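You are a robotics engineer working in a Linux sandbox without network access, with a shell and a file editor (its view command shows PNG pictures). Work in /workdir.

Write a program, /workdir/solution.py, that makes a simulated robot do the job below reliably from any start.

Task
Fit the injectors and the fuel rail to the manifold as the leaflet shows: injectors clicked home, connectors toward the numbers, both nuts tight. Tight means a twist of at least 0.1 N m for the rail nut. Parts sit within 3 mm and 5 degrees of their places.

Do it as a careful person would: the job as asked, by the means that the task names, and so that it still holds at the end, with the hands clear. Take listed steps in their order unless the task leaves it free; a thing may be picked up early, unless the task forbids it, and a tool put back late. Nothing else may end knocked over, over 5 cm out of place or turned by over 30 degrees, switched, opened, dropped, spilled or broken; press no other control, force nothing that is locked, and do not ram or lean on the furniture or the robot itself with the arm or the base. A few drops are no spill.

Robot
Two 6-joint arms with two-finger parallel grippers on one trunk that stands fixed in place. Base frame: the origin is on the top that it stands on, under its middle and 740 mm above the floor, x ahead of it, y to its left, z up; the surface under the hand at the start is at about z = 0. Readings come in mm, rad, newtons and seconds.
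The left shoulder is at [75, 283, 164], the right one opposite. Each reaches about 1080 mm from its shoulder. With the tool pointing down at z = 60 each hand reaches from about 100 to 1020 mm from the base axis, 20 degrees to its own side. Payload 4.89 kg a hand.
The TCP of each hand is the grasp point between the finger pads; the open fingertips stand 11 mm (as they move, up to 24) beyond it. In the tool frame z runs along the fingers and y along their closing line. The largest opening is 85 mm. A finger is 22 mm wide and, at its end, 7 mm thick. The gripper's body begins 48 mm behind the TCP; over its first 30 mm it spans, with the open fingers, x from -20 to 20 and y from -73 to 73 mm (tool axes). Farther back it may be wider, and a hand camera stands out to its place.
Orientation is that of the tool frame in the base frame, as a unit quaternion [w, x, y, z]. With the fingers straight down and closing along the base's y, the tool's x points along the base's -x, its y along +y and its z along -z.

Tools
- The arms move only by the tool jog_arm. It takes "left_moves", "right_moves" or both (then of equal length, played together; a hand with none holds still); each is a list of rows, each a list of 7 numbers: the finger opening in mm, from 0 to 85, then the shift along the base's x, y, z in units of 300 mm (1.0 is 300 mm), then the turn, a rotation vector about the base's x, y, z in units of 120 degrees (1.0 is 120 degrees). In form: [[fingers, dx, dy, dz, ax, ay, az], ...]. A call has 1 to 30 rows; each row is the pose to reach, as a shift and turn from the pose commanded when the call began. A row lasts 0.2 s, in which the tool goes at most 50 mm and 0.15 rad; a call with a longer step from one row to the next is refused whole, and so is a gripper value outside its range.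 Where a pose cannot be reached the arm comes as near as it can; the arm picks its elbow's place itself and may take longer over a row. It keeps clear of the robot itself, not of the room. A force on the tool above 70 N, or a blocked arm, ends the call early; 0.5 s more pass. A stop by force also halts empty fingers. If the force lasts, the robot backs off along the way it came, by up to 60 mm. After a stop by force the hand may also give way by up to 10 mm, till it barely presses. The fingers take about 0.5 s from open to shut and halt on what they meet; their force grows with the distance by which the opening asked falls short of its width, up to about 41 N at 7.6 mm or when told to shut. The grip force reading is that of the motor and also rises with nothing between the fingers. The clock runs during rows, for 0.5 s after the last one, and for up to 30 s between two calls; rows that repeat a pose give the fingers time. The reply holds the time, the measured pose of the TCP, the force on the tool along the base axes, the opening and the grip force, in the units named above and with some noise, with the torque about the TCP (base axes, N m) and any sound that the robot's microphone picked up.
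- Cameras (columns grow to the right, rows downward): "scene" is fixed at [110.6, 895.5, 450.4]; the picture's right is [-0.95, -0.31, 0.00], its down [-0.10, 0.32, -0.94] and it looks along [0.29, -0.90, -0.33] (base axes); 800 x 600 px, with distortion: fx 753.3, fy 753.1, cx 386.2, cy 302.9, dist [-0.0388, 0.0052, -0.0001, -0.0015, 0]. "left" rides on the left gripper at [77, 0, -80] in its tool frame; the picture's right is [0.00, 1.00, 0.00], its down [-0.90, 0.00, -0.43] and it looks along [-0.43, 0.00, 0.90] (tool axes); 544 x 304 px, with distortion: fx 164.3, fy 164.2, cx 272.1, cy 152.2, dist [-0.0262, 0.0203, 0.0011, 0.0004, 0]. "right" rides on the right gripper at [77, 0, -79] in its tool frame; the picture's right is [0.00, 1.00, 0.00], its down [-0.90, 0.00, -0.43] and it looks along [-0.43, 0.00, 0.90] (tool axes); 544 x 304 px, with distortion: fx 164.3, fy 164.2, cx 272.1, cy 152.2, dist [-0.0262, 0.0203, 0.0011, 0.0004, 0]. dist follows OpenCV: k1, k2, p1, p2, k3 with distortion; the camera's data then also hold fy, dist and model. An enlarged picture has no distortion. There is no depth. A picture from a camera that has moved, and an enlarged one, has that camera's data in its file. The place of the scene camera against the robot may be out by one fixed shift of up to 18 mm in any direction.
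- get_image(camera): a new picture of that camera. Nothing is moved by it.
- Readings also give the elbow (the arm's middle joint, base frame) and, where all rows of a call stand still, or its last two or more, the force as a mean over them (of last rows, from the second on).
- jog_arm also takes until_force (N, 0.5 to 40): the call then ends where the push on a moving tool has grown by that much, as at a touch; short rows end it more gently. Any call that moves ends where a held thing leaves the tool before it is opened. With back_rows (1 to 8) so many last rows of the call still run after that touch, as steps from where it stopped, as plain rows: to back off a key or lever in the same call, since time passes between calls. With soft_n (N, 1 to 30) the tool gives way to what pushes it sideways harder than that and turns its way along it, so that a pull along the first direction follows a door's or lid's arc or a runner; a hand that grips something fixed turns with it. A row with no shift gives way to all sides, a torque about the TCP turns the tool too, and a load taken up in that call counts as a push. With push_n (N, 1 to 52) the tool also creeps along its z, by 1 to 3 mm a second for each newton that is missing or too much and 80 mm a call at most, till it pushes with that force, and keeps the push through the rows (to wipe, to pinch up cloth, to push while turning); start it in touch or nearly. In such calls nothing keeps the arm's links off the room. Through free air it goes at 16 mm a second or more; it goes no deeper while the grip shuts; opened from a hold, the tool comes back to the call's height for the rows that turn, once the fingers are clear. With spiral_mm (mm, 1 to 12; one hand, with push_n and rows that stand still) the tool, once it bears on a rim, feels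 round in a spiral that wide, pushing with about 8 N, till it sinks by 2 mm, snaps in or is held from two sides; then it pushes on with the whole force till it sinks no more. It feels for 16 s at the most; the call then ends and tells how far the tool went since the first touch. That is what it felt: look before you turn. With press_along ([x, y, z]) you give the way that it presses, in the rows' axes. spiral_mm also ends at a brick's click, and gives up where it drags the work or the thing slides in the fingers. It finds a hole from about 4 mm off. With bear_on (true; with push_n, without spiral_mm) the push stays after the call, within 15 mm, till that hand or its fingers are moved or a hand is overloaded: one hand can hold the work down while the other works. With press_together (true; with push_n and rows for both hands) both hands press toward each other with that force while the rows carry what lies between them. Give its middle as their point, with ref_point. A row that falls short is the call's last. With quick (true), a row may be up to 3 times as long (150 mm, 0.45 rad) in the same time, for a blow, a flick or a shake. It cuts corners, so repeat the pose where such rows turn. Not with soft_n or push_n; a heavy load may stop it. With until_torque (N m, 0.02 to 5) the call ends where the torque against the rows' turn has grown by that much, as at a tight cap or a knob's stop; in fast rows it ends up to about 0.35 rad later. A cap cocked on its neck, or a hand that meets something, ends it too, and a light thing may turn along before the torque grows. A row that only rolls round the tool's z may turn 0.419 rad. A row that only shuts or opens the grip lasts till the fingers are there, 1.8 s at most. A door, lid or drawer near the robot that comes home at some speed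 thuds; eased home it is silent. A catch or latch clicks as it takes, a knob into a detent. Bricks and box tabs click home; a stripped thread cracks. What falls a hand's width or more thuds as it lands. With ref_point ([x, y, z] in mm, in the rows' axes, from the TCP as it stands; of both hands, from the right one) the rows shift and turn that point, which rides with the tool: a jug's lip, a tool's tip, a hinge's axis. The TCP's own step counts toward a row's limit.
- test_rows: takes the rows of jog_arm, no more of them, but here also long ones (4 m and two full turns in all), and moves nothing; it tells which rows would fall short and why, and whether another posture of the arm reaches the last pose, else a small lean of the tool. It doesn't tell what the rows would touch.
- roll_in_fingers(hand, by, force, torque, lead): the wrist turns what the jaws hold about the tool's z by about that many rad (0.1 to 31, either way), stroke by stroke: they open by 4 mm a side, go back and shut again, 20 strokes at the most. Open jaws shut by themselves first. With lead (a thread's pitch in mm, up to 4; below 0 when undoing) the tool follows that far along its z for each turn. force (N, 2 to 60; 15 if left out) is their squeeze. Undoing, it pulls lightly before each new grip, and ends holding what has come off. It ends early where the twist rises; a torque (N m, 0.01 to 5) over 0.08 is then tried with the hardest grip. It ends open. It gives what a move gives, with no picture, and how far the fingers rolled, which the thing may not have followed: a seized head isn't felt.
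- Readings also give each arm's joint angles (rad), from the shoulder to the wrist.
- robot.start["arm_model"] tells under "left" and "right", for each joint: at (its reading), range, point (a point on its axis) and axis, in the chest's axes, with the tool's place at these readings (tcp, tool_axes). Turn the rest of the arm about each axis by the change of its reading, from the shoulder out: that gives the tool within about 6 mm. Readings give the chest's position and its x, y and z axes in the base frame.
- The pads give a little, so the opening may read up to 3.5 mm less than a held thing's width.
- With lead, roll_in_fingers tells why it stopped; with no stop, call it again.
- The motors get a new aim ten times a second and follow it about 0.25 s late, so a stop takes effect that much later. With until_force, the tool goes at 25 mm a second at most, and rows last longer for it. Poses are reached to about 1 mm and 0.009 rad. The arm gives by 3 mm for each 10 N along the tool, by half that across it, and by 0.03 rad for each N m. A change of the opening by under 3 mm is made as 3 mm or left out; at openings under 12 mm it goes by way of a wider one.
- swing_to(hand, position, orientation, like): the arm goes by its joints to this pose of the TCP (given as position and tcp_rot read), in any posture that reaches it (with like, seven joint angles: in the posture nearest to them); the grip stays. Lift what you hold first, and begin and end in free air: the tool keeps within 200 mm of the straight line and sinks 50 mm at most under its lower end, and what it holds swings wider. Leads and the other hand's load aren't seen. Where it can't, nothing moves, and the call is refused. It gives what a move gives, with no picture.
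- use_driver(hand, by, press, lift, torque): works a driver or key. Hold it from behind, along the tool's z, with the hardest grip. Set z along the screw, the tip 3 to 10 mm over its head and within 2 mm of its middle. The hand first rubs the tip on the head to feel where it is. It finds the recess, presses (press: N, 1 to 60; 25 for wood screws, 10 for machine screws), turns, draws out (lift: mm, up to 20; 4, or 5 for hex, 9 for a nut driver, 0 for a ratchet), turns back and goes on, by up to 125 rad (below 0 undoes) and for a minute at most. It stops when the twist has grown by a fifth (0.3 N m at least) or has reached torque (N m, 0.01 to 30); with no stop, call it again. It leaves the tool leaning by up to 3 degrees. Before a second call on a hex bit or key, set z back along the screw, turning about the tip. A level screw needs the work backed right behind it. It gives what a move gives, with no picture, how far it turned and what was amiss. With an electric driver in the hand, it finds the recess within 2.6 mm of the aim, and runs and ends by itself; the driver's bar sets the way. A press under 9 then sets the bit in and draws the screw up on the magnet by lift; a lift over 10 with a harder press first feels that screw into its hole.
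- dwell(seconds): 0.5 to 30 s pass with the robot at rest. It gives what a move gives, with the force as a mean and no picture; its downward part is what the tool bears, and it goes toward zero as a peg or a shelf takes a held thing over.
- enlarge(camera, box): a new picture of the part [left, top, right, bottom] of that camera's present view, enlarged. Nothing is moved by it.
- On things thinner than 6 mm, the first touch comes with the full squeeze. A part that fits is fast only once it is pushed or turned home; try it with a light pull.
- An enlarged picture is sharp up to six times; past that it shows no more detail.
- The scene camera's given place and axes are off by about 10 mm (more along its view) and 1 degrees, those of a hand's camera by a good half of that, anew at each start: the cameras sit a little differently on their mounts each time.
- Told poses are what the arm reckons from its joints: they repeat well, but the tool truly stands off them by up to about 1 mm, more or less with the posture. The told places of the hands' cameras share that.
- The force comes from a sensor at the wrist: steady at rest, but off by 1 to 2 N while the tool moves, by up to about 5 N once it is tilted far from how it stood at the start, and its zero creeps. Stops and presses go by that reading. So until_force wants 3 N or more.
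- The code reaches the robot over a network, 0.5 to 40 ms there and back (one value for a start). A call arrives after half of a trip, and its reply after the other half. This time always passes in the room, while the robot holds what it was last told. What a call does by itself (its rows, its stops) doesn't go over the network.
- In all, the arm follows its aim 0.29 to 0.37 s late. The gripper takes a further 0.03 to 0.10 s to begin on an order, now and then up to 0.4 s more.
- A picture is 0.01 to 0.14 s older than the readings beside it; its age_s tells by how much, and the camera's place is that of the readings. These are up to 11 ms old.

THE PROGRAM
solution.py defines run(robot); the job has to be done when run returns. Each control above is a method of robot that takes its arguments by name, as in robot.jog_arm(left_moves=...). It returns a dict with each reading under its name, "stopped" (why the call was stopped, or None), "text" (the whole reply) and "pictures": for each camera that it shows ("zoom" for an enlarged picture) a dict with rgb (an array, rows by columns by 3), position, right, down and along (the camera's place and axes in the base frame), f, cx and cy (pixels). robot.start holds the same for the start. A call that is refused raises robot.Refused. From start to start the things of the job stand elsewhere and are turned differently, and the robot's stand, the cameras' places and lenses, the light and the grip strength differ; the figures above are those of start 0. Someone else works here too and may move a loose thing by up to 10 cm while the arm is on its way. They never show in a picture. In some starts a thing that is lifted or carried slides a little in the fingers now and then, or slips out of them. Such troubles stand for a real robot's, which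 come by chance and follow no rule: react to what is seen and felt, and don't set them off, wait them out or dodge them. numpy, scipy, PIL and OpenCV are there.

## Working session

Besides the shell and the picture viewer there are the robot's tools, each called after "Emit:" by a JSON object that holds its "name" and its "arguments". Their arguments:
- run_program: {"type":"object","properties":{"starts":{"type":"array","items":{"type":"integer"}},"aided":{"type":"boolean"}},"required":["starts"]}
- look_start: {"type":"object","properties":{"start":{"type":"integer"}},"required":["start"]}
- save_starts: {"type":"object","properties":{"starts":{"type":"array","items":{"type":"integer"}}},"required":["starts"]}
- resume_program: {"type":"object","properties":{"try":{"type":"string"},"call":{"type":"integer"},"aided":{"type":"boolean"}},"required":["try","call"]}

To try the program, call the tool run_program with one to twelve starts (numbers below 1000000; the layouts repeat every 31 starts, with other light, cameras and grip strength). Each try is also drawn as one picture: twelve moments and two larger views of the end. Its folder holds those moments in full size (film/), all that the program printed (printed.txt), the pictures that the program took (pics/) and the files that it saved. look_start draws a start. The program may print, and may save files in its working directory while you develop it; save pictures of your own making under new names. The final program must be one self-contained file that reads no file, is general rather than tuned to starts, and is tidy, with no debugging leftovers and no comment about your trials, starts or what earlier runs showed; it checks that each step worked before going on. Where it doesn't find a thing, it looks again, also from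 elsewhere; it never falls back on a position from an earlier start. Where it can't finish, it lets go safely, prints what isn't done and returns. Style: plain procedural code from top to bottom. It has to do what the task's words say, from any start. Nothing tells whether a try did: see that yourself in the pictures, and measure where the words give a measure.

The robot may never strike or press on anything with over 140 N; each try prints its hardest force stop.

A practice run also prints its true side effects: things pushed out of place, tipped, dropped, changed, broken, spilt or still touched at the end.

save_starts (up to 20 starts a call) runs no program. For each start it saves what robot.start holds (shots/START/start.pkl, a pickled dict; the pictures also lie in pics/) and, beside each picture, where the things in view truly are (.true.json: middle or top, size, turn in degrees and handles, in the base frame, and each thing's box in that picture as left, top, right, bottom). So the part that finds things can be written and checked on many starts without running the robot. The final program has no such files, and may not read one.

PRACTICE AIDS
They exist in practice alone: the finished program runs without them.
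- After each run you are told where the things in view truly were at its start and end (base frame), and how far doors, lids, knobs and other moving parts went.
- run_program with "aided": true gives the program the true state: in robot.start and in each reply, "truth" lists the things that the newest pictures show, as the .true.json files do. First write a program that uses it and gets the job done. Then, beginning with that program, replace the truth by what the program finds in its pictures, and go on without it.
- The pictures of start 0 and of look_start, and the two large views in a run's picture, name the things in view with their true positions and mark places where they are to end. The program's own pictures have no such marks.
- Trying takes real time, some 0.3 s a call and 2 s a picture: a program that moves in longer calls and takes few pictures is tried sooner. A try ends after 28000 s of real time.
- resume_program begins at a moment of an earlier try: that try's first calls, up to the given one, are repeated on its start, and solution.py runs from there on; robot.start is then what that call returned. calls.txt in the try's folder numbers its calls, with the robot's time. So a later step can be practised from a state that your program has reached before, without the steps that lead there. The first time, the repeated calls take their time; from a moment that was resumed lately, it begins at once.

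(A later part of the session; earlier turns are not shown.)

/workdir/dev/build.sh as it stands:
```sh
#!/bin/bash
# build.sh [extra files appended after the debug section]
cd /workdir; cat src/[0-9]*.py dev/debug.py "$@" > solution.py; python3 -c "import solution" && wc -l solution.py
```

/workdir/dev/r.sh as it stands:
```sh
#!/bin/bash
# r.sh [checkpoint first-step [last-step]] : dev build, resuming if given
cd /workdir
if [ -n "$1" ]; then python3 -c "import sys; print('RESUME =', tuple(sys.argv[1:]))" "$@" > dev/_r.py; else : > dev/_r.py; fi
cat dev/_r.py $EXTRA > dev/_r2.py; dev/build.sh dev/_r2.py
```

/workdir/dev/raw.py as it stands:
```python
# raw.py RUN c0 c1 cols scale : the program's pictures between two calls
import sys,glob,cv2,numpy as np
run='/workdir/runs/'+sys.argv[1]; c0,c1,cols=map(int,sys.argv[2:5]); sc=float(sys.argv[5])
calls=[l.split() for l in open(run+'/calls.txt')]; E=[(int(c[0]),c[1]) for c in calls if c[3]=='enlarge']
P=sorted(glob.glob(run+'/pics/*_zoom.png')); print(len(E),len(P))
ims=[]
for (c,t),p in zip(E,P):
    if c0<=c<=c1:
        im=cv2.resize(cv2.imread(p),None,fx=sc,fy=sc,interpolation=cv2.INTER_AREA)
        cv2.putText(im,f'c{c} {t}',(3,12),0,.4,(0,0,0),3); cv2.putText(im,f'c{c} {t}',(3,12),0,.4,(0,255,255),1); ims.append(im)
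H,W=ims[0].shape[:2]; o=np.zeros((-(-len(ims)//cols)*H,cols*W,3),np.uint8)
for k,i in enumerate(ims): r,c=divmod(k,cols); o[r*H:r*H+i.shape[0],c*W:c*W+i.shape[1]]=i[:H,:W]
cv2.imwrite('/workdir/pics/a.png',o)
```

View /workdir/pics/a.png

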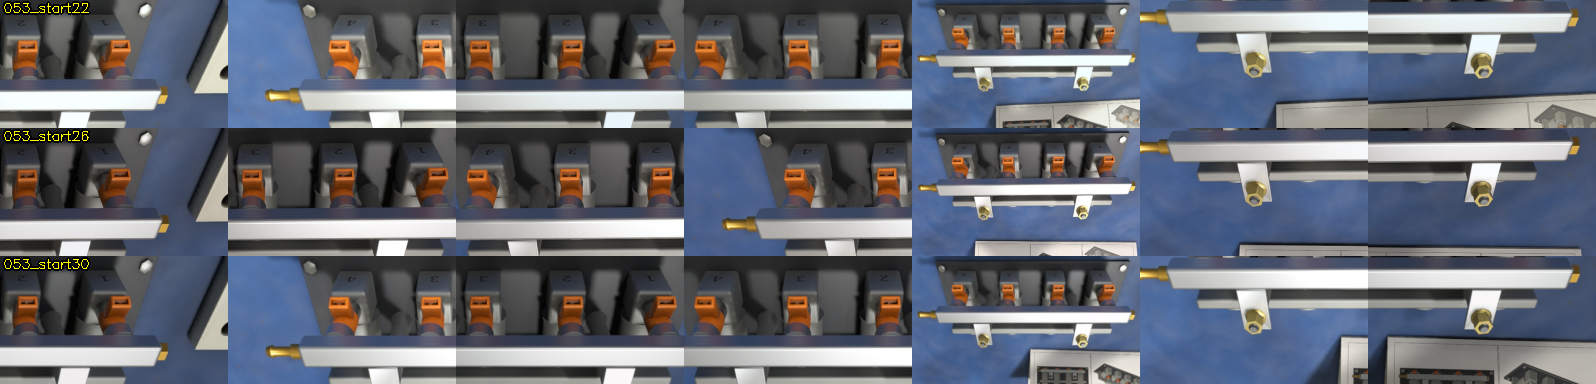

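Emit:
{"name": "run_program", "arguments": {"starts": [310020,310021,310022,310023,310024,310025,310026,310027,310028,310029,310030,310006]}}

```text
start 310020: the program ran to its end; ended at 1036 s after 349 calls; force stops 0; side effects: none; picture: runs/054_start310020/film.png
truly, at the start (base frame, mm): fuel rail middle [491.0, -287.0, 17.0], turned -116.0 degrees; orange injector middle [293.0, 439.0, 9.0], turned -143.0 degrees; orange injector middle [220.0, 190.0, 9.0], turned 38.0 degrees; orange injector middle [458.0, 82.0, 11.0], turned -14.0 degrees; orange injector middle [415.0, 355.0, 9.0], turned 168.0 degrees; rail nut middle [340.0, -265.0, 7.0], turned 36.0 degrees; rail nut middle [308.0, -207.0, 7.0], turned 7.0 degrees; fuel rail leaflet middle [624.0, 109.0, 133.0], turned -94.0 degrees
truly, at the end (base frame, mm): fuel rail middle [354.0, 19.0, 113.0], turned -90.0 degrees; orange injector middle [328.0, 68.0, 72.0], turned -90.0 degrees; orange injector middle [328.0, 144.0, 72.0], turned -90.0 degrees; orange injector middle [328.0, -84.0, 72.0], turned -90.0 degrees; orange injector middle [328.0, -8.0, 72.0], turned -89.0 degrees; rail nut middle [371.0, -46.0, 137.0], turned 131.0 degrees; rail nut middle [371.0, 106.0, 137.0], turned 68.0 degrees; fuel rail leaflet middle [624.0, 109.0, 133.0], turned -94.0 degrees
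the third injector: the injector can't be passed on as it is held
Done.

start 310021: the program ran to its end; ended at 942 s after 339 calls; force stops 0; side effects: none; picture: runs/054_start310021/film.png
truly, at the start (base frame, mm): fuel rail middle [473.0, -203.0, 17.0], turned 12.0 degrees; orange injector middle [246.0, 238.0, 9.0], turned 74.0 degrees; orange injector middle [210.0, 139.0, 9.0], turned 146.0 degrees; orange injector middle [296.0, 321.0, 9.0], turned -125.0 degrees; orange injector middle [290.0, 147.0, 12.0], turned 139.0 degrees; rail nut middle [494.0, -113.0, 7.0], turned 46.0 degrees; rail nut middle [252.0, -36.0, 7.0], turned -171.0 degrees; fuel rail leaflet middle [620.0, 326.0, 133.0], turned -78.0 degrees
truly, at the end (base frame, mm): fuel rail middle [354.0, 119.0, 113.0], turned -90.0 degrees; orange injector middle [328.0, 168.0, 72.0], turned -91.0 degrees; orange injector middle [328.0, 244.0, 72.0], turned -90.0 degrees; orange injector middle [328.0, 92.0, 72.0], turned -90.0 degrees; orange injector middle [328.0, 16.0, 72.0], turned -90.0 degrees; rail nut middle [371.0, 54.0, 137.0], turned 131.0 degrees; rail nut middle [371.0, 206.0, 137.0], turned -111.0 degrees
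the rail: the part has moved
the rail: the loose rail 0 isn't where it was
Done.

start 310022: the program ran to its end; ended at 1121 s after 406 calls; force stops 0; side effects: none; picture: runs/054_start310022/film.png
truly, at the start (base frame, mm): fuel rail middle [458.0, -268.0, 17.0], turned -134.0 degrees; orange injector middle [462.0, 409.0, 9.0], turned 82.0 degrees; orange injector middle [159.0, 282.0, 9.0], turned 34.0 degrees; orange injector middle [195.0, 141.0, 9.0], turned 171.0 degrees; orange injector middle [442.0, 223.0, 9.0], turned 72.0 degrees; rail nut middle [222.0, 31.0, 7.0], turned 13.0 degrees; rail nut middle [248.0, -155.0, 7.0], turned -33.0 degrees; fuel rail leaflet middle [630.0, 156.0, 133.0], turned -87.0 degrees
truly, at the end (base frame, mm): fuel rail middle [354.0, 19.0, 113.0], turned -90.0 degrees; orange injector middle [328.0, -8.0, 72.0], turned -90.0 degrees; orange injector middle [328.0, -84.0, 72.0], turned -91.0 degrees; rail nut middle [371.0, 106.0, 137.0], turned 66.0 degrees; rail nut middle [371.0, -46.0, 137.0], turned 67.0 degrees
the first injector: the loose injector 1 isn't gripped
the second injector: the injector has turned in the hand
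the fourth injector: the loose injector 1 isn't where it was
the fourth injector: the part has slipped out of the left hand
the rail: the part has slipped out of the right hand
Done.

start 310023: the program ran to its end; ended at 991 s after 342 calls; force stops 0; side effects: none; picture: runs/054_start310023/film.png
truly, at the start (base frame, mm): fuel rail middle [478.0, -208.0, 17.0], turned -128.0 degrees; orange injector middle [496.0, 379.0, 9.0], turned -25.0 degrees; orange injector middle [229.0, 94.0, 9.0], turned 115.0 degrees; orange injector middle [372.0, 307.0, 11.0], turned -177.0 degrees; orange injector middle [426.0, 393.0, 9.0], turned -3.0 degrees; rail nut middle [212.0, 152.0, 7.0], turned 172.0 degrees; fuel rail leaflet middle [642.0, 208.0, 133.0], turned -86.0 degrees
truly, at the end (base frame, mm): fuel rail middle [354.0, 119.0, 113.0], turned -90.0 degrees; orange injector middle [328.0, 244.0, 72.0], turned -90.0 degrees; orange injector middle [328.0, 16.0, 72.0], turned -90.0 degrees; orange injector middle [328.0, 92.0, 72.0], turned -90.0 degrees; orange injector middle [328.0, 168.0, 72.0], turned -91.0 degrees; rail nut middle [371.0, 54.0, 137.0], turned -168.0 degrees; rail nut middle [371.0, 206.0, 137.0], turned -111.0 degrees
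the rail: the part has moved
the rail: the loose rail 0 isn't where it was
Done.

start 310024: the program ran to its end; ended at 1214 s after 421 calls; force stops 2, the hardest at 81 N; side effects: none; picture: runs/054_start310024/film.png
truly, at the start (base frame, mm): fuel rail middle [449.0, -326.0, 17.0], turned -109.0 degrees; orange injector middle [176.0, 135.0, 10.0], turned 161.0 degrees; orange injector middle [379.0, 145.0, 9.0], turned -5.0 degrees; orange injector middle [80.0, 165.0, 9.0], turned 70.0 degrees; rail nut middle [405.0, -137.0, 7.0], turned -27.0 degrees; rail nut middle [17.0, -102.0, 7.0], turned 45.0 degrees; fuel rail leaflet middle [520.0, 150.0, 133.0], turned -95.0 degrees
truly, at the end (base frame, mm): fuel rail middle [254.0, 69.0, 113.0], turned -90.0 degrees; orange injector middle [228.0, 194.0, 72.0], turned -90.0 degrees; orange injector middle [228.0, 118.0, 72.0], turned -90.0 degrees; orange injector middle [228.0, -34.0, 72.0], turned -90.0 degrees; orange injector middle [228.0, 42.0, 72.0], turned -90.0 degrees; rail nut middle [271.0, 156.0, 137.0], turned 69.0 degrees; rail nut middle [271.0, 4.0, 137.0], turned 71.0 degrees
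the fourth injector: there is no room to grip the loose injector 5
the fourth injector: the loose injector 4 isn't where it was
the fourth injector: the loose injector 6 isn't where it was
the fourth injector: the loose injector 13 isn't where it was
the fourth injector: the right hand stopped short: None
the fourth injector: the right hand stopped short: None
the fourth injector: the right arm has met something
the fourth injector: the right hand stopped short: None
the fourth injector: the right arm has met something
the fourth injector: the loose injector 14 isn't where it was
Done.

start 310025: the program ran to its end; ended at 987 s after 343 calls; force stops 0; side effects: none; picture: runs/054_start310025/film.png
truly, at the start (base frame, mm): fuel rail middle [343.0, -260.0, 17.0], turned 174.0 degrees; orange injector middle [148.0, 141.0, 9.0], turned 86.0 degrees; orange injector middle [432.0, 150.0, 9.0], turned -62.0 degrees; orange injector middle [199.0, 501.0, 9.0], turned 31.0 degrees; orange injector middle [108.0, 241.0, 9.0], turned 129.0 degrees; rail nut middle [204.0, 42.0, 7.0], turned -93.0 degrees; rail nut middle [428.0, 60.0, 7.0], turned -31.0 degrees; fuel rail leaflet middle [609.0, 72.0, 133.0], turned -88.0 degrees
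truly, at the end (base frame, mm): fuel rail middle [304.0, 69.0, 113.0], turned -90.0 degrees; orange injector middle [278.0, -34.0, 72.0], turned -90.0 degrees; orange injector middle [278.0, 42.0, 72.0], turned -90.0 degrees; orange injector middle [278.0, 118.0, 72.0], turned -90.0 degrees; orange injector middle [278.0, 194.0, 72.0], turned -91.0 degrees; rail nut middle [321.0, 156.0, 137.0], turned 10.0 degrees; rail nut middle [321.0, 4.0, 137.0], turned -168.0 degrees
the fourth injector: the injector can't be passed on as it is held
Done.

start 310026: the program ran to its end; ended at 1021 s after 344 calls; force stops 0; side effects: none; picture: runs/054_start310026/film.png
truly, at the start (base frame, mm): fuel rail middle [343.0, -290.0, 17.0], turned -40.0 degrees; orange injector middle [249.0, 404.0, 9.0], turned -46.0 degrees; orange injector middle [211.0, 194.0, 9.0], turned -22.0 degrees; orange injector middle [456.0, 171.0, 11.0], turned 35.0 degrees; orange injector middle [204.0, 294.0, 9.0], turned -58.0 degrees; rail nut middle [194.0, 24.0, 7.0], turned -16.0 degrees; rail nut middle [227.0, 117.0, 7.0], turned -111.0 degrees; fuel rail leaflet middle [669.0, 144.0, 133.0], turned -91.0 degrees
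truly, at the end (base frame, mm): fuel rail middle [354.0, 69.0, 113.0], turned -90.0 degrees; orange injector middle [328.0, -34.0, 72.0], turned -91.0 degrees; orange injector middle [328.0, 118.0, 72.0], turned -91.0 degrees; orange injector middle [328.0, 194.0, 72.0], turned -90.0 degrees; orange injector middle [328.0, 42.0, 72.0], turned -90.0 degrees; rail nut middle [371.0, 156.0, 137.0], turned -50.0 degrees
the fourth injector: the injector can't be passed on as it is held
Done.

start 310027: the program ran to its end; ended at 1012 s after 347 calls; force stops 0; side effects: none; picture: runs/054_start310027/film.png
truly, at the start (base frame, mm): fuel rail middle [175.0, -53.0, 17.0], turned 88.0 degrees; orange injector middle [463.0, 315.0, 9.0], turned 172.0 degrees; orange injector middle [243.0, 223.0, 9.0], turned 110.0 degrees; orange injector middle [242.0, 294.0, 9.0], turned 160.0 degrees; orange injector middle [459.0, 92.0, 10.0], turned -64.0 degrees; rail nut middle [337.0, -262.0, 7.0], turned 46.0 degrees; rail nut middle [385.0, -176.0, 7.0], turned -19.0 degrees; fuel rail leaflet middle [644.0, 137.0, 133.0], turned -95.0 degrees
truly, at the end (base frame, mm): fuel rail middle [354.0, 18.0, 113.0], turned -90.0 degrees; orange injector middle [328.0, -8.0, 72.0], turned -90.0 degrees; orange injector middle [328.0, -84.0, 72.0], turned -89.0 degrees; orange injector middle [328.0, 68.0, 72.0], turned -91.0 degrees; orange injector middle [328.0, 144.0, 72.0], turned -91.0 degrees; rail nut middle [371.0, -46.0, 137.0], turned 131.0 degrees; rail nut middle [371.0, 106.0, 137.0], turned 70.0 degrees
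the fourth injector: the part has moved
the fourth injector: the loose injector 4 isn't where it was
Done.

start 310028: the program ran to its end; ended at 1224 s after 407 calls; force stops 0; side effects: none; picture: runs/054_start310028/film.png
truly, at the start (base frame, mm): fuel rail middle [235.0, -387.0, 17.0], turned 98.0 degrees; orange injector middle [390.0, 347.0, 9.0], turned -131.0 degrees; orange injector middle [107.0, 61.0, 9.0], turned -132.0 degrees; orange injector middle [275.0, 213.0, 13.0], turned 111.0 degrees; orange injector middle [358.0, 260.0, 9.0], turned 162.0 degrees; rail nut middle [97.0, -54.0, 7.0], turned 70.0 degrees; rail nut middle [413.0, -199.0, 7.0], turned -176.0 degrees; fuel rail leaflet middle [519.0, 60.0, 133.0], turned -89.0 degrees
truly, at the end (base frame, mm): fuel rail middle [254.0, 19.0, 113.0], turned -90.0 degrees; orange injector middle [228.0, 144.0, 72.0], turned -90.0 degrees; orange injector middle [228.0, -8.0, 72.0], turned -90.0 degrees; orange injector middle [228.0, 68.0, 72.0], turned -90.0 degrees; rail nut middle [271.0, 106.0, 137.0], turned -50.0 degrees; fuel rail leaflet middle [519.0, 60.0, 133.0], turned -89.0 degrees
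the fourth injector: the part has moved
the fourth injector: the loose injector 5 isn't where it was
the fourth injector: the loose injector 3 isn't where it was
the first nut: the part doesn't go in
the first nut: the nut had to be laid down to be gripped anew
Done.

start 310029: the program ran to its end; ended at 949 s after 327 calls; force stops 0; side effects: none; picture: runs/054_start310029/film.png
truly, at the start (base frame, mm): fuel rail middle [528.0, -254.0, 17.0], turned -167.0 degrees; orange injector middle [400.0, 60.0, 12.0], turned 60.0 degrees; orange injector middle [249.0, 425.0, 17.0], turned 2.0 degrees; orange injector middle [418.0, 208.0, 9.0], turned 113.0 degrees; orange injector middle [133.0, 24.0, 9.0], turned -17.0 degrees; rail nut middle [322.0, -334.0, 7.0], turned 167.0 degrees; rail nut middle [150.0, -109.0, 7.0], turned -153.0 degrees; fuel rail leaflet middle [588.0, 48.0, 133.0], turned -90.0 degrees
truly, at the end (base frame, mm): fuel rail middle [304.0, 19.0, 113.0], turned -90.0 degrees; orange injector middle [278.0, 144.0, 72.0], turned -91.0 degrees; orange injector middle [278.0, 68.0, 72.0], turned -90.0 degrees; orange injector middle [278.0, -8.0, 72.0], turned -90.0 degrees; orange injector middle [278.0, -84.0, 72.0], turned -90.0 degrees; rail nut middle [321.0, -46.0, 137.0], turned -49.0 degrees; rail nut middle [321.0, 106.0, 137.0], turned -112.0 degrees; fuel rail leaflet middle [588.0, 48.0, 133.0], turned -90.0 degrees
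Done.

start 310030: the program ran to its end; ended at 963 s after 349 calls; force stops 0; side effects: none; picture: runs/054_start310030/film.png
truly, at the start (base frame, mm): fuel rail middle [537.0, -328.0, 17.0], turned -168.0 degrees; orange injector middle [213.0, 284.0, 9.0], turned 1.0 degrees; orange injector middle [221.0, 145.0, 9.0], turned 106.0 degrees; orange injector middle [113.0, 108.0, 9.0], turned 145.0 degrees; orange injector middle [216.0, -4.0, 9.0], turned -32.0 degrees; rail nut middle [422.0, -181.0, 7.0], turned 83.0 degrees; rail nut middle [247.0, 70.0, 7.0], turned -15.0 degrees; fuel rail leaflet middle [606.0, 237.0, 133.0], turned -92.0 degrees
truly, at the end (base frame, mm): fuel rail middle [354.0, 19.0, 113.0], turned -90.0 degrees; orange injector middle [328.0, 68.0, 72.0], turned -91.0 degrees; orange injector middle [328.0, -84.0, 72.0], turned -90.0 degrees; orange injector middle [328.0, -8.0, 72.0], turned -90.0 degrees; orange injector middle [328.0, 144.0, 72.0], turned -91.0 degrees; rail nut middle [371.0, -46.0, 137.0], turned 133.0 degrees; rail nut middle [371.0, 106.0, 137.0], turned 71.0 degrees
the fourth injector: the part has moved
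the fourth injector: the loose injector 1 isn't where it was
Done.

start 310006: the program ran to its end; ended at 1062 s after 363 calls; force stops 0; side effects: none; picture: runs/054_start310006/film.png
truly, at the start (base frame, mm): fuel rail middle [374.0, -423.0, 17.0], turned -83.0 degrees; orange injector middle [388.0, -125.0, 9.0], turned -48.0 degrees; orange injector middle [243.0, 298.0, 9.0], turned -103.0 degrees; orange injector middle [286.0, 364.0, 9.0], turned 26.0 degrees; rail nut middle [166.0, -376.0, 7.0], turned -107.0 degrees; rail nut middle [204.0, -334.0, 7.0], turned -168.0 degrees; fuel rail leaflet middle [548.0, -1.0, 133.0], turned -93.0 degrees
truly, at the end (base frame, mm): fuel rail middle [255.0, -81.0, 113.0], turned -90.0 degrees; orange injector middle [228.0, -32.0, 72.0], turned -89.0 degrees; orange injector middle [228.0, 44.0, 72.0], turned -90.0 degrees; orange injector middle [228.0, -184.0, 72.0], turned -90.0 degrees; orange injector middle [228.0, -108.0, 72.0], turned -90.0 degrees; rail nut middle [271.0, -146.0, 137.0], turned -109.0 degrees; rail nut middle [271.0, 6.0, 137.0], turned 130.0 degrees
the first injector: the part has slipped out of the right hand
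the second injector: the injector can't be passed on as it is held
the fourth injector: the part has turned in the hand
Done.
```

View /workdir/runs/054_start310024/film.png

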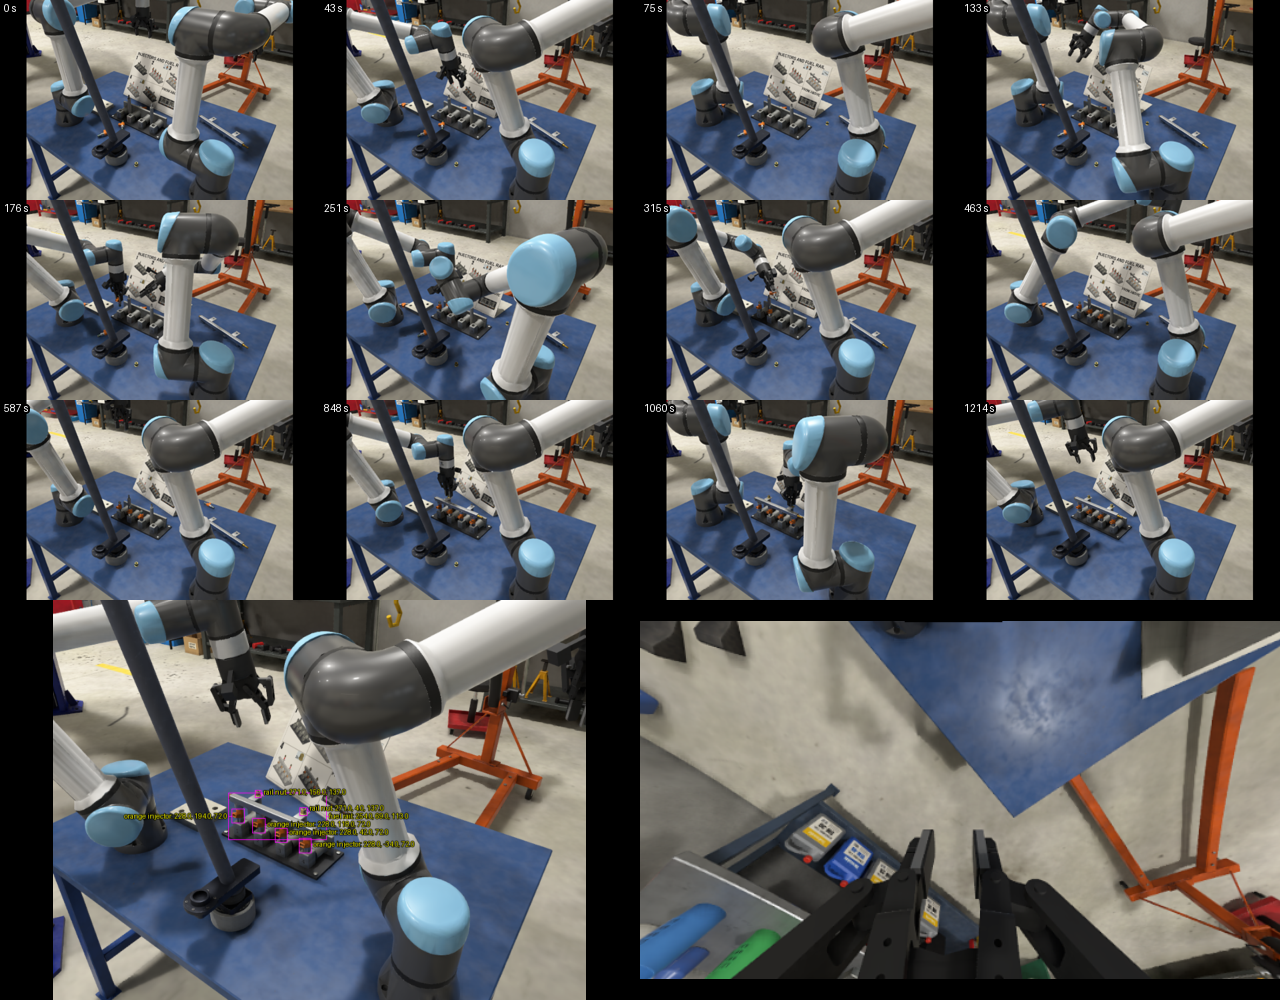

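```bash
cd /workdir && sed -n 160,265p runs/054_start310024/calls.txt | awk '{printf "%s:%s%s ", $1, $2, ($4=="enlarge"?"E":"")} NF>4 {print}'; ls runs/054_start310024/film; cat runs/054_start310024/pics/$(ls runs/054_start310024/pics | grep json | sed -n 60p)
```

```text
160:331.4 161:333.1 162:334.4 163:335.2 164:335.2E 165:335.3E 166:369.1 167:372.9 168:373.0E 169:375.9 170:375.9E 171:388.5 172:389.9 173:393.5 174:398.2 175:404.0 176:405.4 177:406.8 178:410.1 179:417.1 180:418.9 181:419.0E 182:421.4 183:427.5 184:427.5E 185:429.8 186:432.1 187:432.2E 188:435.0 189:437.4 190:437.5E 191:439.8 192:442.1 193:442.1E 194:449.0 195:456.7 196:457.7 197:457.8E 198:460.9 199:460.9E 200:463.1 201:463.2E 202:466.3 203:466.3E 204:472.7 205:478.5 206:478.5E 207:482.1 208:482.1E 209:484.6 210:484.6E 211:487.4 212:487.4E 213:497.9 214:503.4 215:503.4E 216:505.7 217:508.0 218:508.0E 219:529.1 220:535.3 221:535.4E 222:538.6 223:538.7E 224:549.4 225:549.4E 226:553.1 227:555.9 228:557.3 229:559.1 230:559.9 231:562.3 232:571.3 233:572.5 234:573.3 235:574.4 236:575.5 237:576.3 238:577.9 239:579.0 240:579.8 241:580.8 242:582.0 243:583.0 244:586.7 245:588.9 246:588.9E 247:595.4 248:599.0 249:599.0E 250:601.7 251:601.7E 252:605.9 253:608.1 254:608.1E 255:610.4 256:612.5 257:612.6E 258:616.6 259:619.0 260:619.1E 261:621.6 262:621.6E 263:627.2 264:627.2E 265:628.9 00_0s.png
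01_43s.png
02_75s.png
03_133s.png
04_176s.png
05_251s.png
06_315s.png
07_463s.png
08_587s.png
09_848s.png
10_1060s.png
11_1214s.png
{"position": [349.8, -55.8, 265.4], "right": [0.7712, 0.5709, -0.2817], "down": [0.4201, -0.7888, -0.4486], "along": [-0.4783, 0.2276, -0.8482], "f": 981.4, "cx": 215.7, "cy": 302.3, "age_s": 0.053}
```

```bash
cd /workdir && dev/r.sh && python3 dev/raw.py 054_start310024 166 265 6 0.42
```

```text
2110 solution.py
127 127
```

View /workdir/pics/a.png

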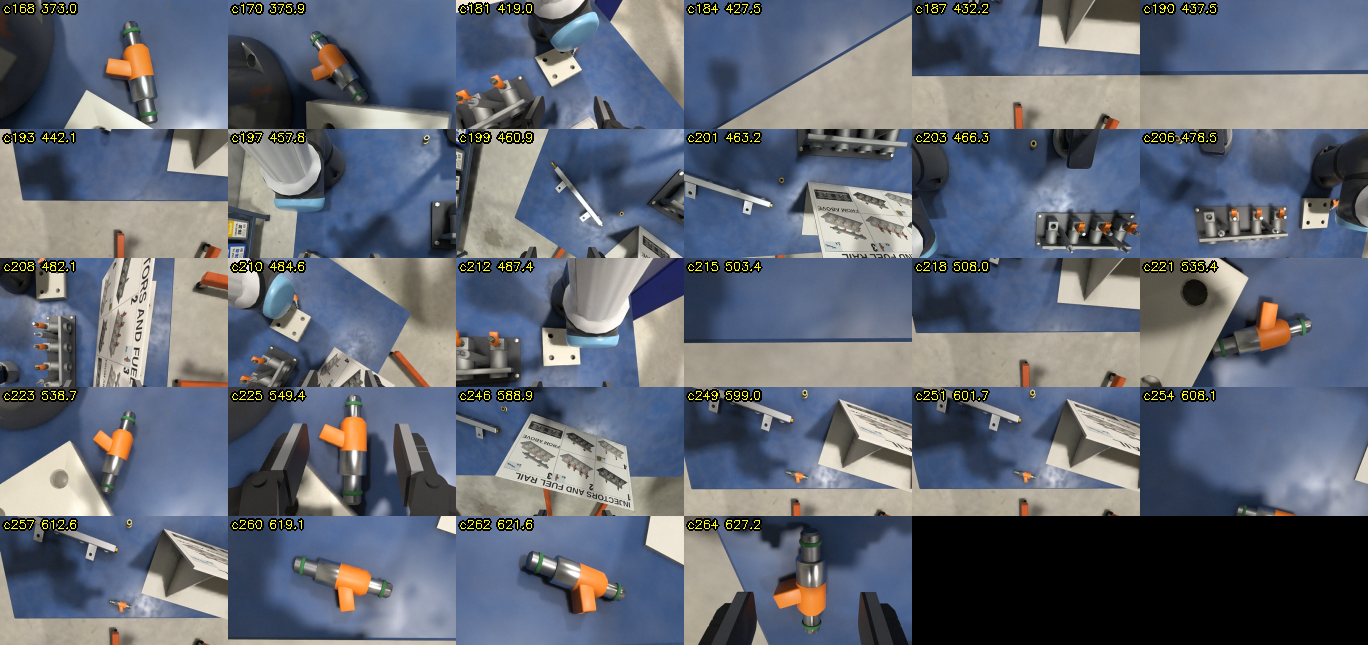

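Emit:
{"name": "run_program", "arguments": {"starts": [310024,310028,55,86], "aided": true}}

```text
start 310024: the program ran to its end; ended at 1289 s after 435 calls; force stops 0; side effects: none; picture: runs/055_start310024/film.png
truly, at the start (base frame, mm): fuel rail middle [449.0, -326.0, 17.0], turned -109.0 degrees; orange injector middle [176.0, 135.0, 10.0], turned 161.0 degrees; orange injector middle [379.0, 145.0, 9.0], turned -5.0 degrees; orange injector middle [80.0, 165.0, 9.0], turned 70.0 degrees; rail nut middle [405.0, -137.0, 7.0], turned -27.0 degrees; rail nut middle [17.0, -102.0, 7.0], turned 45.0 degrees; fuel rail leaflet middle [520.0, 150.0, 133.0], turned -95.0 degrees
truly, at the end (base frame, mm): fuel rail middle [254.0, 69.0, 113.0], turned -90.0 degrees; orange injector middle [228.0, 194.0, 72.0], turned -90.0 degrees; orange injector middle [228.0, -34.0, 72.0], turned -90.0 degrees; orange injector middle [228.0, 42.0, 72.0], turned -90.0 degrees; orange injector middle [228.0, 118.0, 72.0], turned -91.0 degrees; rail nut middle [271.0, 156.0, 137.0], turned 68.0 degrees; rail nut middle [271.0, 4.0, 137.0], turned 71.0 degrees; fuel rail leaflet middle [520.0, 150.0, 133.0], turned -95.0 degrees
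the fourth injector: there is no room to grip the loose injector 5
the fourth injector: the loose injector 4 isn't where it was
the fourth injector: the loose injector 6 isn't where it was
the fourth injector: the loose injector 12 isn't where it was
the fourth injector: there is no room to grip the loose injector 13
the fourth injector: the right hand finds no place to look from
the fourth injector: the right hand finds no place to look from
the fourth injector: the injector can't be passed on as it is held
Done.

start 310028: the program ran to its end; ended at 980 s after 337 calls; force stops 0; side effects: none; picture: runs/055_start310028/film.png
truly, at the start (base frame, mm): fuel rail middle [235.0, -387.0, 17.0], turned 98.0 degrees; orange injector middle [390.0, 347.0, 9.0], turned -131.0 degrees; orange injector middle [107.0, 61.0, 9.0], turned -132.0 degrees; orange injector middle [275.0, 213.0, 13.0], turned 111.0 degrees; orange injector middle [358.0, 260.0, 9.0], turned 162.0 degrees; rail nut middle [97.0, -54.0, 7.0], turned 70.0 degrees; rail nut middle [413.0, -199.0, 7.0], turned -176.0 degrees; fuel rail leaflet middle [519.0, 60.0, 133.0], turned -89.0 degrees
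truly, at the end (base frame, mm): fuel rail middle [254.0, 19.0, 113.0], turned -90.0 degrees; orange injector middle [228.0, 144.0, 72.0], turned -91.0 degrees; orange injector middle [228.0, -8.0, 72.0], turned -90.0 degrees; orange injector middle [228.0, 68.0, 72.0], turned -90.0 degrees; rail nut middle [271.0, 106.0, 137.0], turned 8.0 degrees; rail nut middle [271.0, -46.0, 137.0], turned -49.0 degrees; fuel rail leaflet middle [519.0, 60.0, 133.0], turned -89.0 degrees
Done.

start 55: the program ran to its end; ended at 1170 s after 410 calls; force stops 0; side effects: none; picture: runs/055_start55/film.png
truly, at the start (base frame, mm): fuel rail middle [449.0, -326.0, 17.0], turned -109.0 degrees; orange injector middle [176.0, 135.0, 10.0], turned 161.0 degrees; orange injector middle [379.0, 145.0, 9.0], turned -5.0 degrees; orange injector middle [196.0, 456.0, 9.0], turned -137.0 degrees; orange injector middle [80.0, 165.0, 9.0], turned 70.0 degrees; rail nut middle [405.0, -137.0, 7.0], turned -27.0 degrees; rail nut middle [17.0, -102.0, 7.0], turned 45.0 degrees; fuel rail leaflet middle [520.0, 150.0, 133.0], turned -95.0 degrees
truly, at the end (base frame, mm): fuel rail middle [254.0, 69.0, 113.0], turned -90.0 degrees; orange injector middle [228.0, 194.0, 72.0], turned -91.0 degrees; orange injector middle [228.0, 118.0, 72.0], turned -90.0 degrees; orange injector middle [228.0, -34.0, 72.0], turned -90.0 degrees; orange injector middle [228.0, 42.0, 72.0], turned -90.0 degrees; rail nut middle [271.0, 156.0, 137.0], turned 68.0 degrees; rail nut middle [271.0, 4.0, 137.0], turned 71.0 degrees; fuel rail leaflet middle [520.0, 150.0, 133.0], turned -95.0 degrees
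the fourth injector: there is no room to grip the loose injector 5
the fourth injector: no clear way for the right arm
the fourth injector: the loose injector 4 isn't where it was
the fourth injector: the loose injector 14 isn't where it was
the fourth injector: the injector can't be passed on as it is held
the rail: the right hand stopped short: stopped in row 8 (right hand): the force on the tool changed by as much as was asked; the commanded pose now lies on the row's line, as far along as the tool got
Done.

start 86: the program ran to its end; ended at 1172 s after 409 calls; force stops 0; side effects: none; picture: runs/055_start86/film.png
truly, at the start (base frame, mm): fuel rail middle [449.0, -326.0, 17.0], turned -109.0 degrees; orange injector middle [176.0, 135.0, 10.0], turned 161.0 degrees; orange injector middle [379.0, 145.0, 9.0], turned -5.0 degrees; orange injector middle [196.0, 456.0, 9.0], turned -137.0 degrees; orange injector middle [80.0, 165.0, 9.0], turned 70.0 degrees; rail nut middle [405.0, -136.0, 7.0], turned -27.0 degrees; rail nut middle [17.0, -102.0, 7.0], turned 45.0 degrees; fuel rail leaflet middle [520.0, 150.0, 133.0], turned -95.0 degrees
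truly, at the end (base frame, mm): fuel rail middle [254.0, 69.0, 113.0], turned -90.0 degrees; orange injector middle [228.0, 194.0, 72.0], turned -90.0 degrees; orange injector middle [228.0, 118.0, 72.0], turned -90.0 degrees; orange injector middle [228.0, -34.0, 72.0], turned -90.0 degrees; orange injector middle [228.0, 42.0, 72.0], turned -90.0 degrees; rail nut middle [271.0, 156.0, 137.0], turned 67.0 degrees; rail nut middle [271.0, 4.0, 137.0], turned 69.0 degrees; fuel rail leaflet middle [520.0, 150.0, 133.0], turned -95.0 degrees
the fourth injector: there is no room to grip the loose injector 5
the fourth injector: the part has slipped out of the right hand
the fourth injector: the part has slipped out of the left hand
the fourth injector: the part has slipped out of the left hand
Done.
```

```bash
cd /workdir && ls runs | tail -20 && wc -l src/*.py && cat dev/final.sh dev/r.sh dev/rr.sh dev/lg.sh
```

```text
053_start27
053_start28
053_start29
053_start30
054_start310006
054_start310020
054_start310021
054_start310022
054_start310023
054_start310024
054_start310025
054_start310026
054_start310027
054_start310028
054_start310029
054_start310030
055_start310024
055_start310028
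055_start55
055_start86
   208 src/10_shapes.py
   226 src/20_vision.py
   310 src/30_arms.py
   241 src/40_look.py
   294 src/45_parts.py
   341 src/50_picking.py
   119 src/52_fitting.py
    91 src/55_injectors.py
    16 src/60_rail.py
    80 src/65_nuts.py
   102 src/70_run.py
  2028 total
#!/bin/bash
# final.sh : builds the clean solution.py
cd /workdir
cat src/[0-9]*.py | grep -vE "^\s*(log\(|checkpoint\(\)|steps = remaining\(steps\))" | sed 's/^    robot = begin(robot)$/    wake(robot)/' > solution.py
python3 -c "import solution" && wc -l solution.py && python3 dev/names.py solution.py
#!/bin/bash
# r.sh [checkpoint first-step [last-step]] : dev build, resuming if given
cd /workdir
if [ -n "$1" ]; then python3 -c "import sys; print('RESUME =', tuple(sys.argv[1:]))" "$@" > dev/_r.py; else : > dev/_r.py; fi
cat dev/_r.py $EXTRA > dev/_r2.py; dev/build.sh dev/_r2.py
#!/bin/bash
# rr.sh "run:call:first:last" ... : dev build that picks the fitting checkpoint
cd /workdir
python3 - "$@" > dev/_r.py <<'PY'
import sys
print('RESUME =', [(f"{r}/state{int(c):04d}.pkl", *s) for r, c, *s in (a.split(':') for a in sys.argv[1:])])
PY
cat dev/_r.py $EXTRA > dev/_r2.py; dev/build.sh dev/_r2.py
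#!/bin/bash
# lg.sh RUN from to [width] : compact log
cat /workdir/runs/$1*/log.txt | grep -v "until_force': 8} |  | \[\]" | grep -v "   off " | awk -F'[c ]' -v a=$2 -v b=$3 '/^\[c/ && $2>=a && $2<=b' | sed "s/stopped in row \([0-9]*\) ([a-z]* hand): /row\1 /; s/the force on the tool changed by as much as[^|]*/FORCE /; s/'press_along': \[0.0, 0.0, -1.0\]//; s/ r[0-9]*\]/]/; s/  */ /g" | cut -c1-${4:-190}
```

```bash
cd /workdir && sed -n 215,260p runs/054_start310024/calls.txt | cut -c1-260; cat runs/054_start310024/printed.txt | cut -c1-250
```

```text
215 503.4 s enlarge
216 505.7 s jog_arm
217 508.0 s jog_arm
218 508.0 s enlarge
219 529.1 s jog_arm
220 535.3 s jog_arm
221 535.4 s enlarge
222 538.6 s jog_arm
223 538.7 s enlarge
224 549.4 s jog_arm
225 549.4 s enlarge
226 553.1 s jog_arm
227 555.9 s jog_arm
228 557.3 s jog_arm
229 559.1 s jog_arm
230 559.9 s jog_arm
231 562.3 s jog_arm
232 571.3 s jog_arm
233 572.5 s jog_arm
234 573.3 s jog_arm
235 574.4 s jog_arm
236 575.5 s jog_arm
237 576.3 s jog_arm
238 577.9 s jog_arm
239 579.0 s jog_arm
240 579.8 s jog_arm
241 580.8 s jog_arm
242 582.0 s jog_arm
243 583.0 s jog_arm
244 586.7 s jog_arm
245 588.9 s jog_arm
246 588.9 s enlarge
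247 595.4 s jog_arm
248 599.0 s jog_arm
249 599.0 s enlarge
250 601.7 s jog_arm
251 601.7 s enlarge
252 605.9 s jog_arm
253 608.1 s jog_arm
254 608.1 s enlarge
255 610.4 s jog_arm
256 612.5 s jog_arm
257 612.6 s enlarge
258 616.6 s jog_arm
259 619.0 s jog_arm
260 619.1 s enlarge
the fourth injector: there is no room to grip the loose injector 5
the fourth injector: the loose injector 4 isn't where it was
the fourth injector: the loose injector 6 isn't where it was
the fourth injector: the loose injector 13 isn't where it was
the fourth injector: the right hand stopped short: None
the fourth injector: the right hand stopped short: None
the fourth injector: the right arm has met something
the fourth injector: the right hand stopped short: None
the fourth injector: the right arm has met something
the fourth injector: the loose injector 14 isn't where it was
Done.
```

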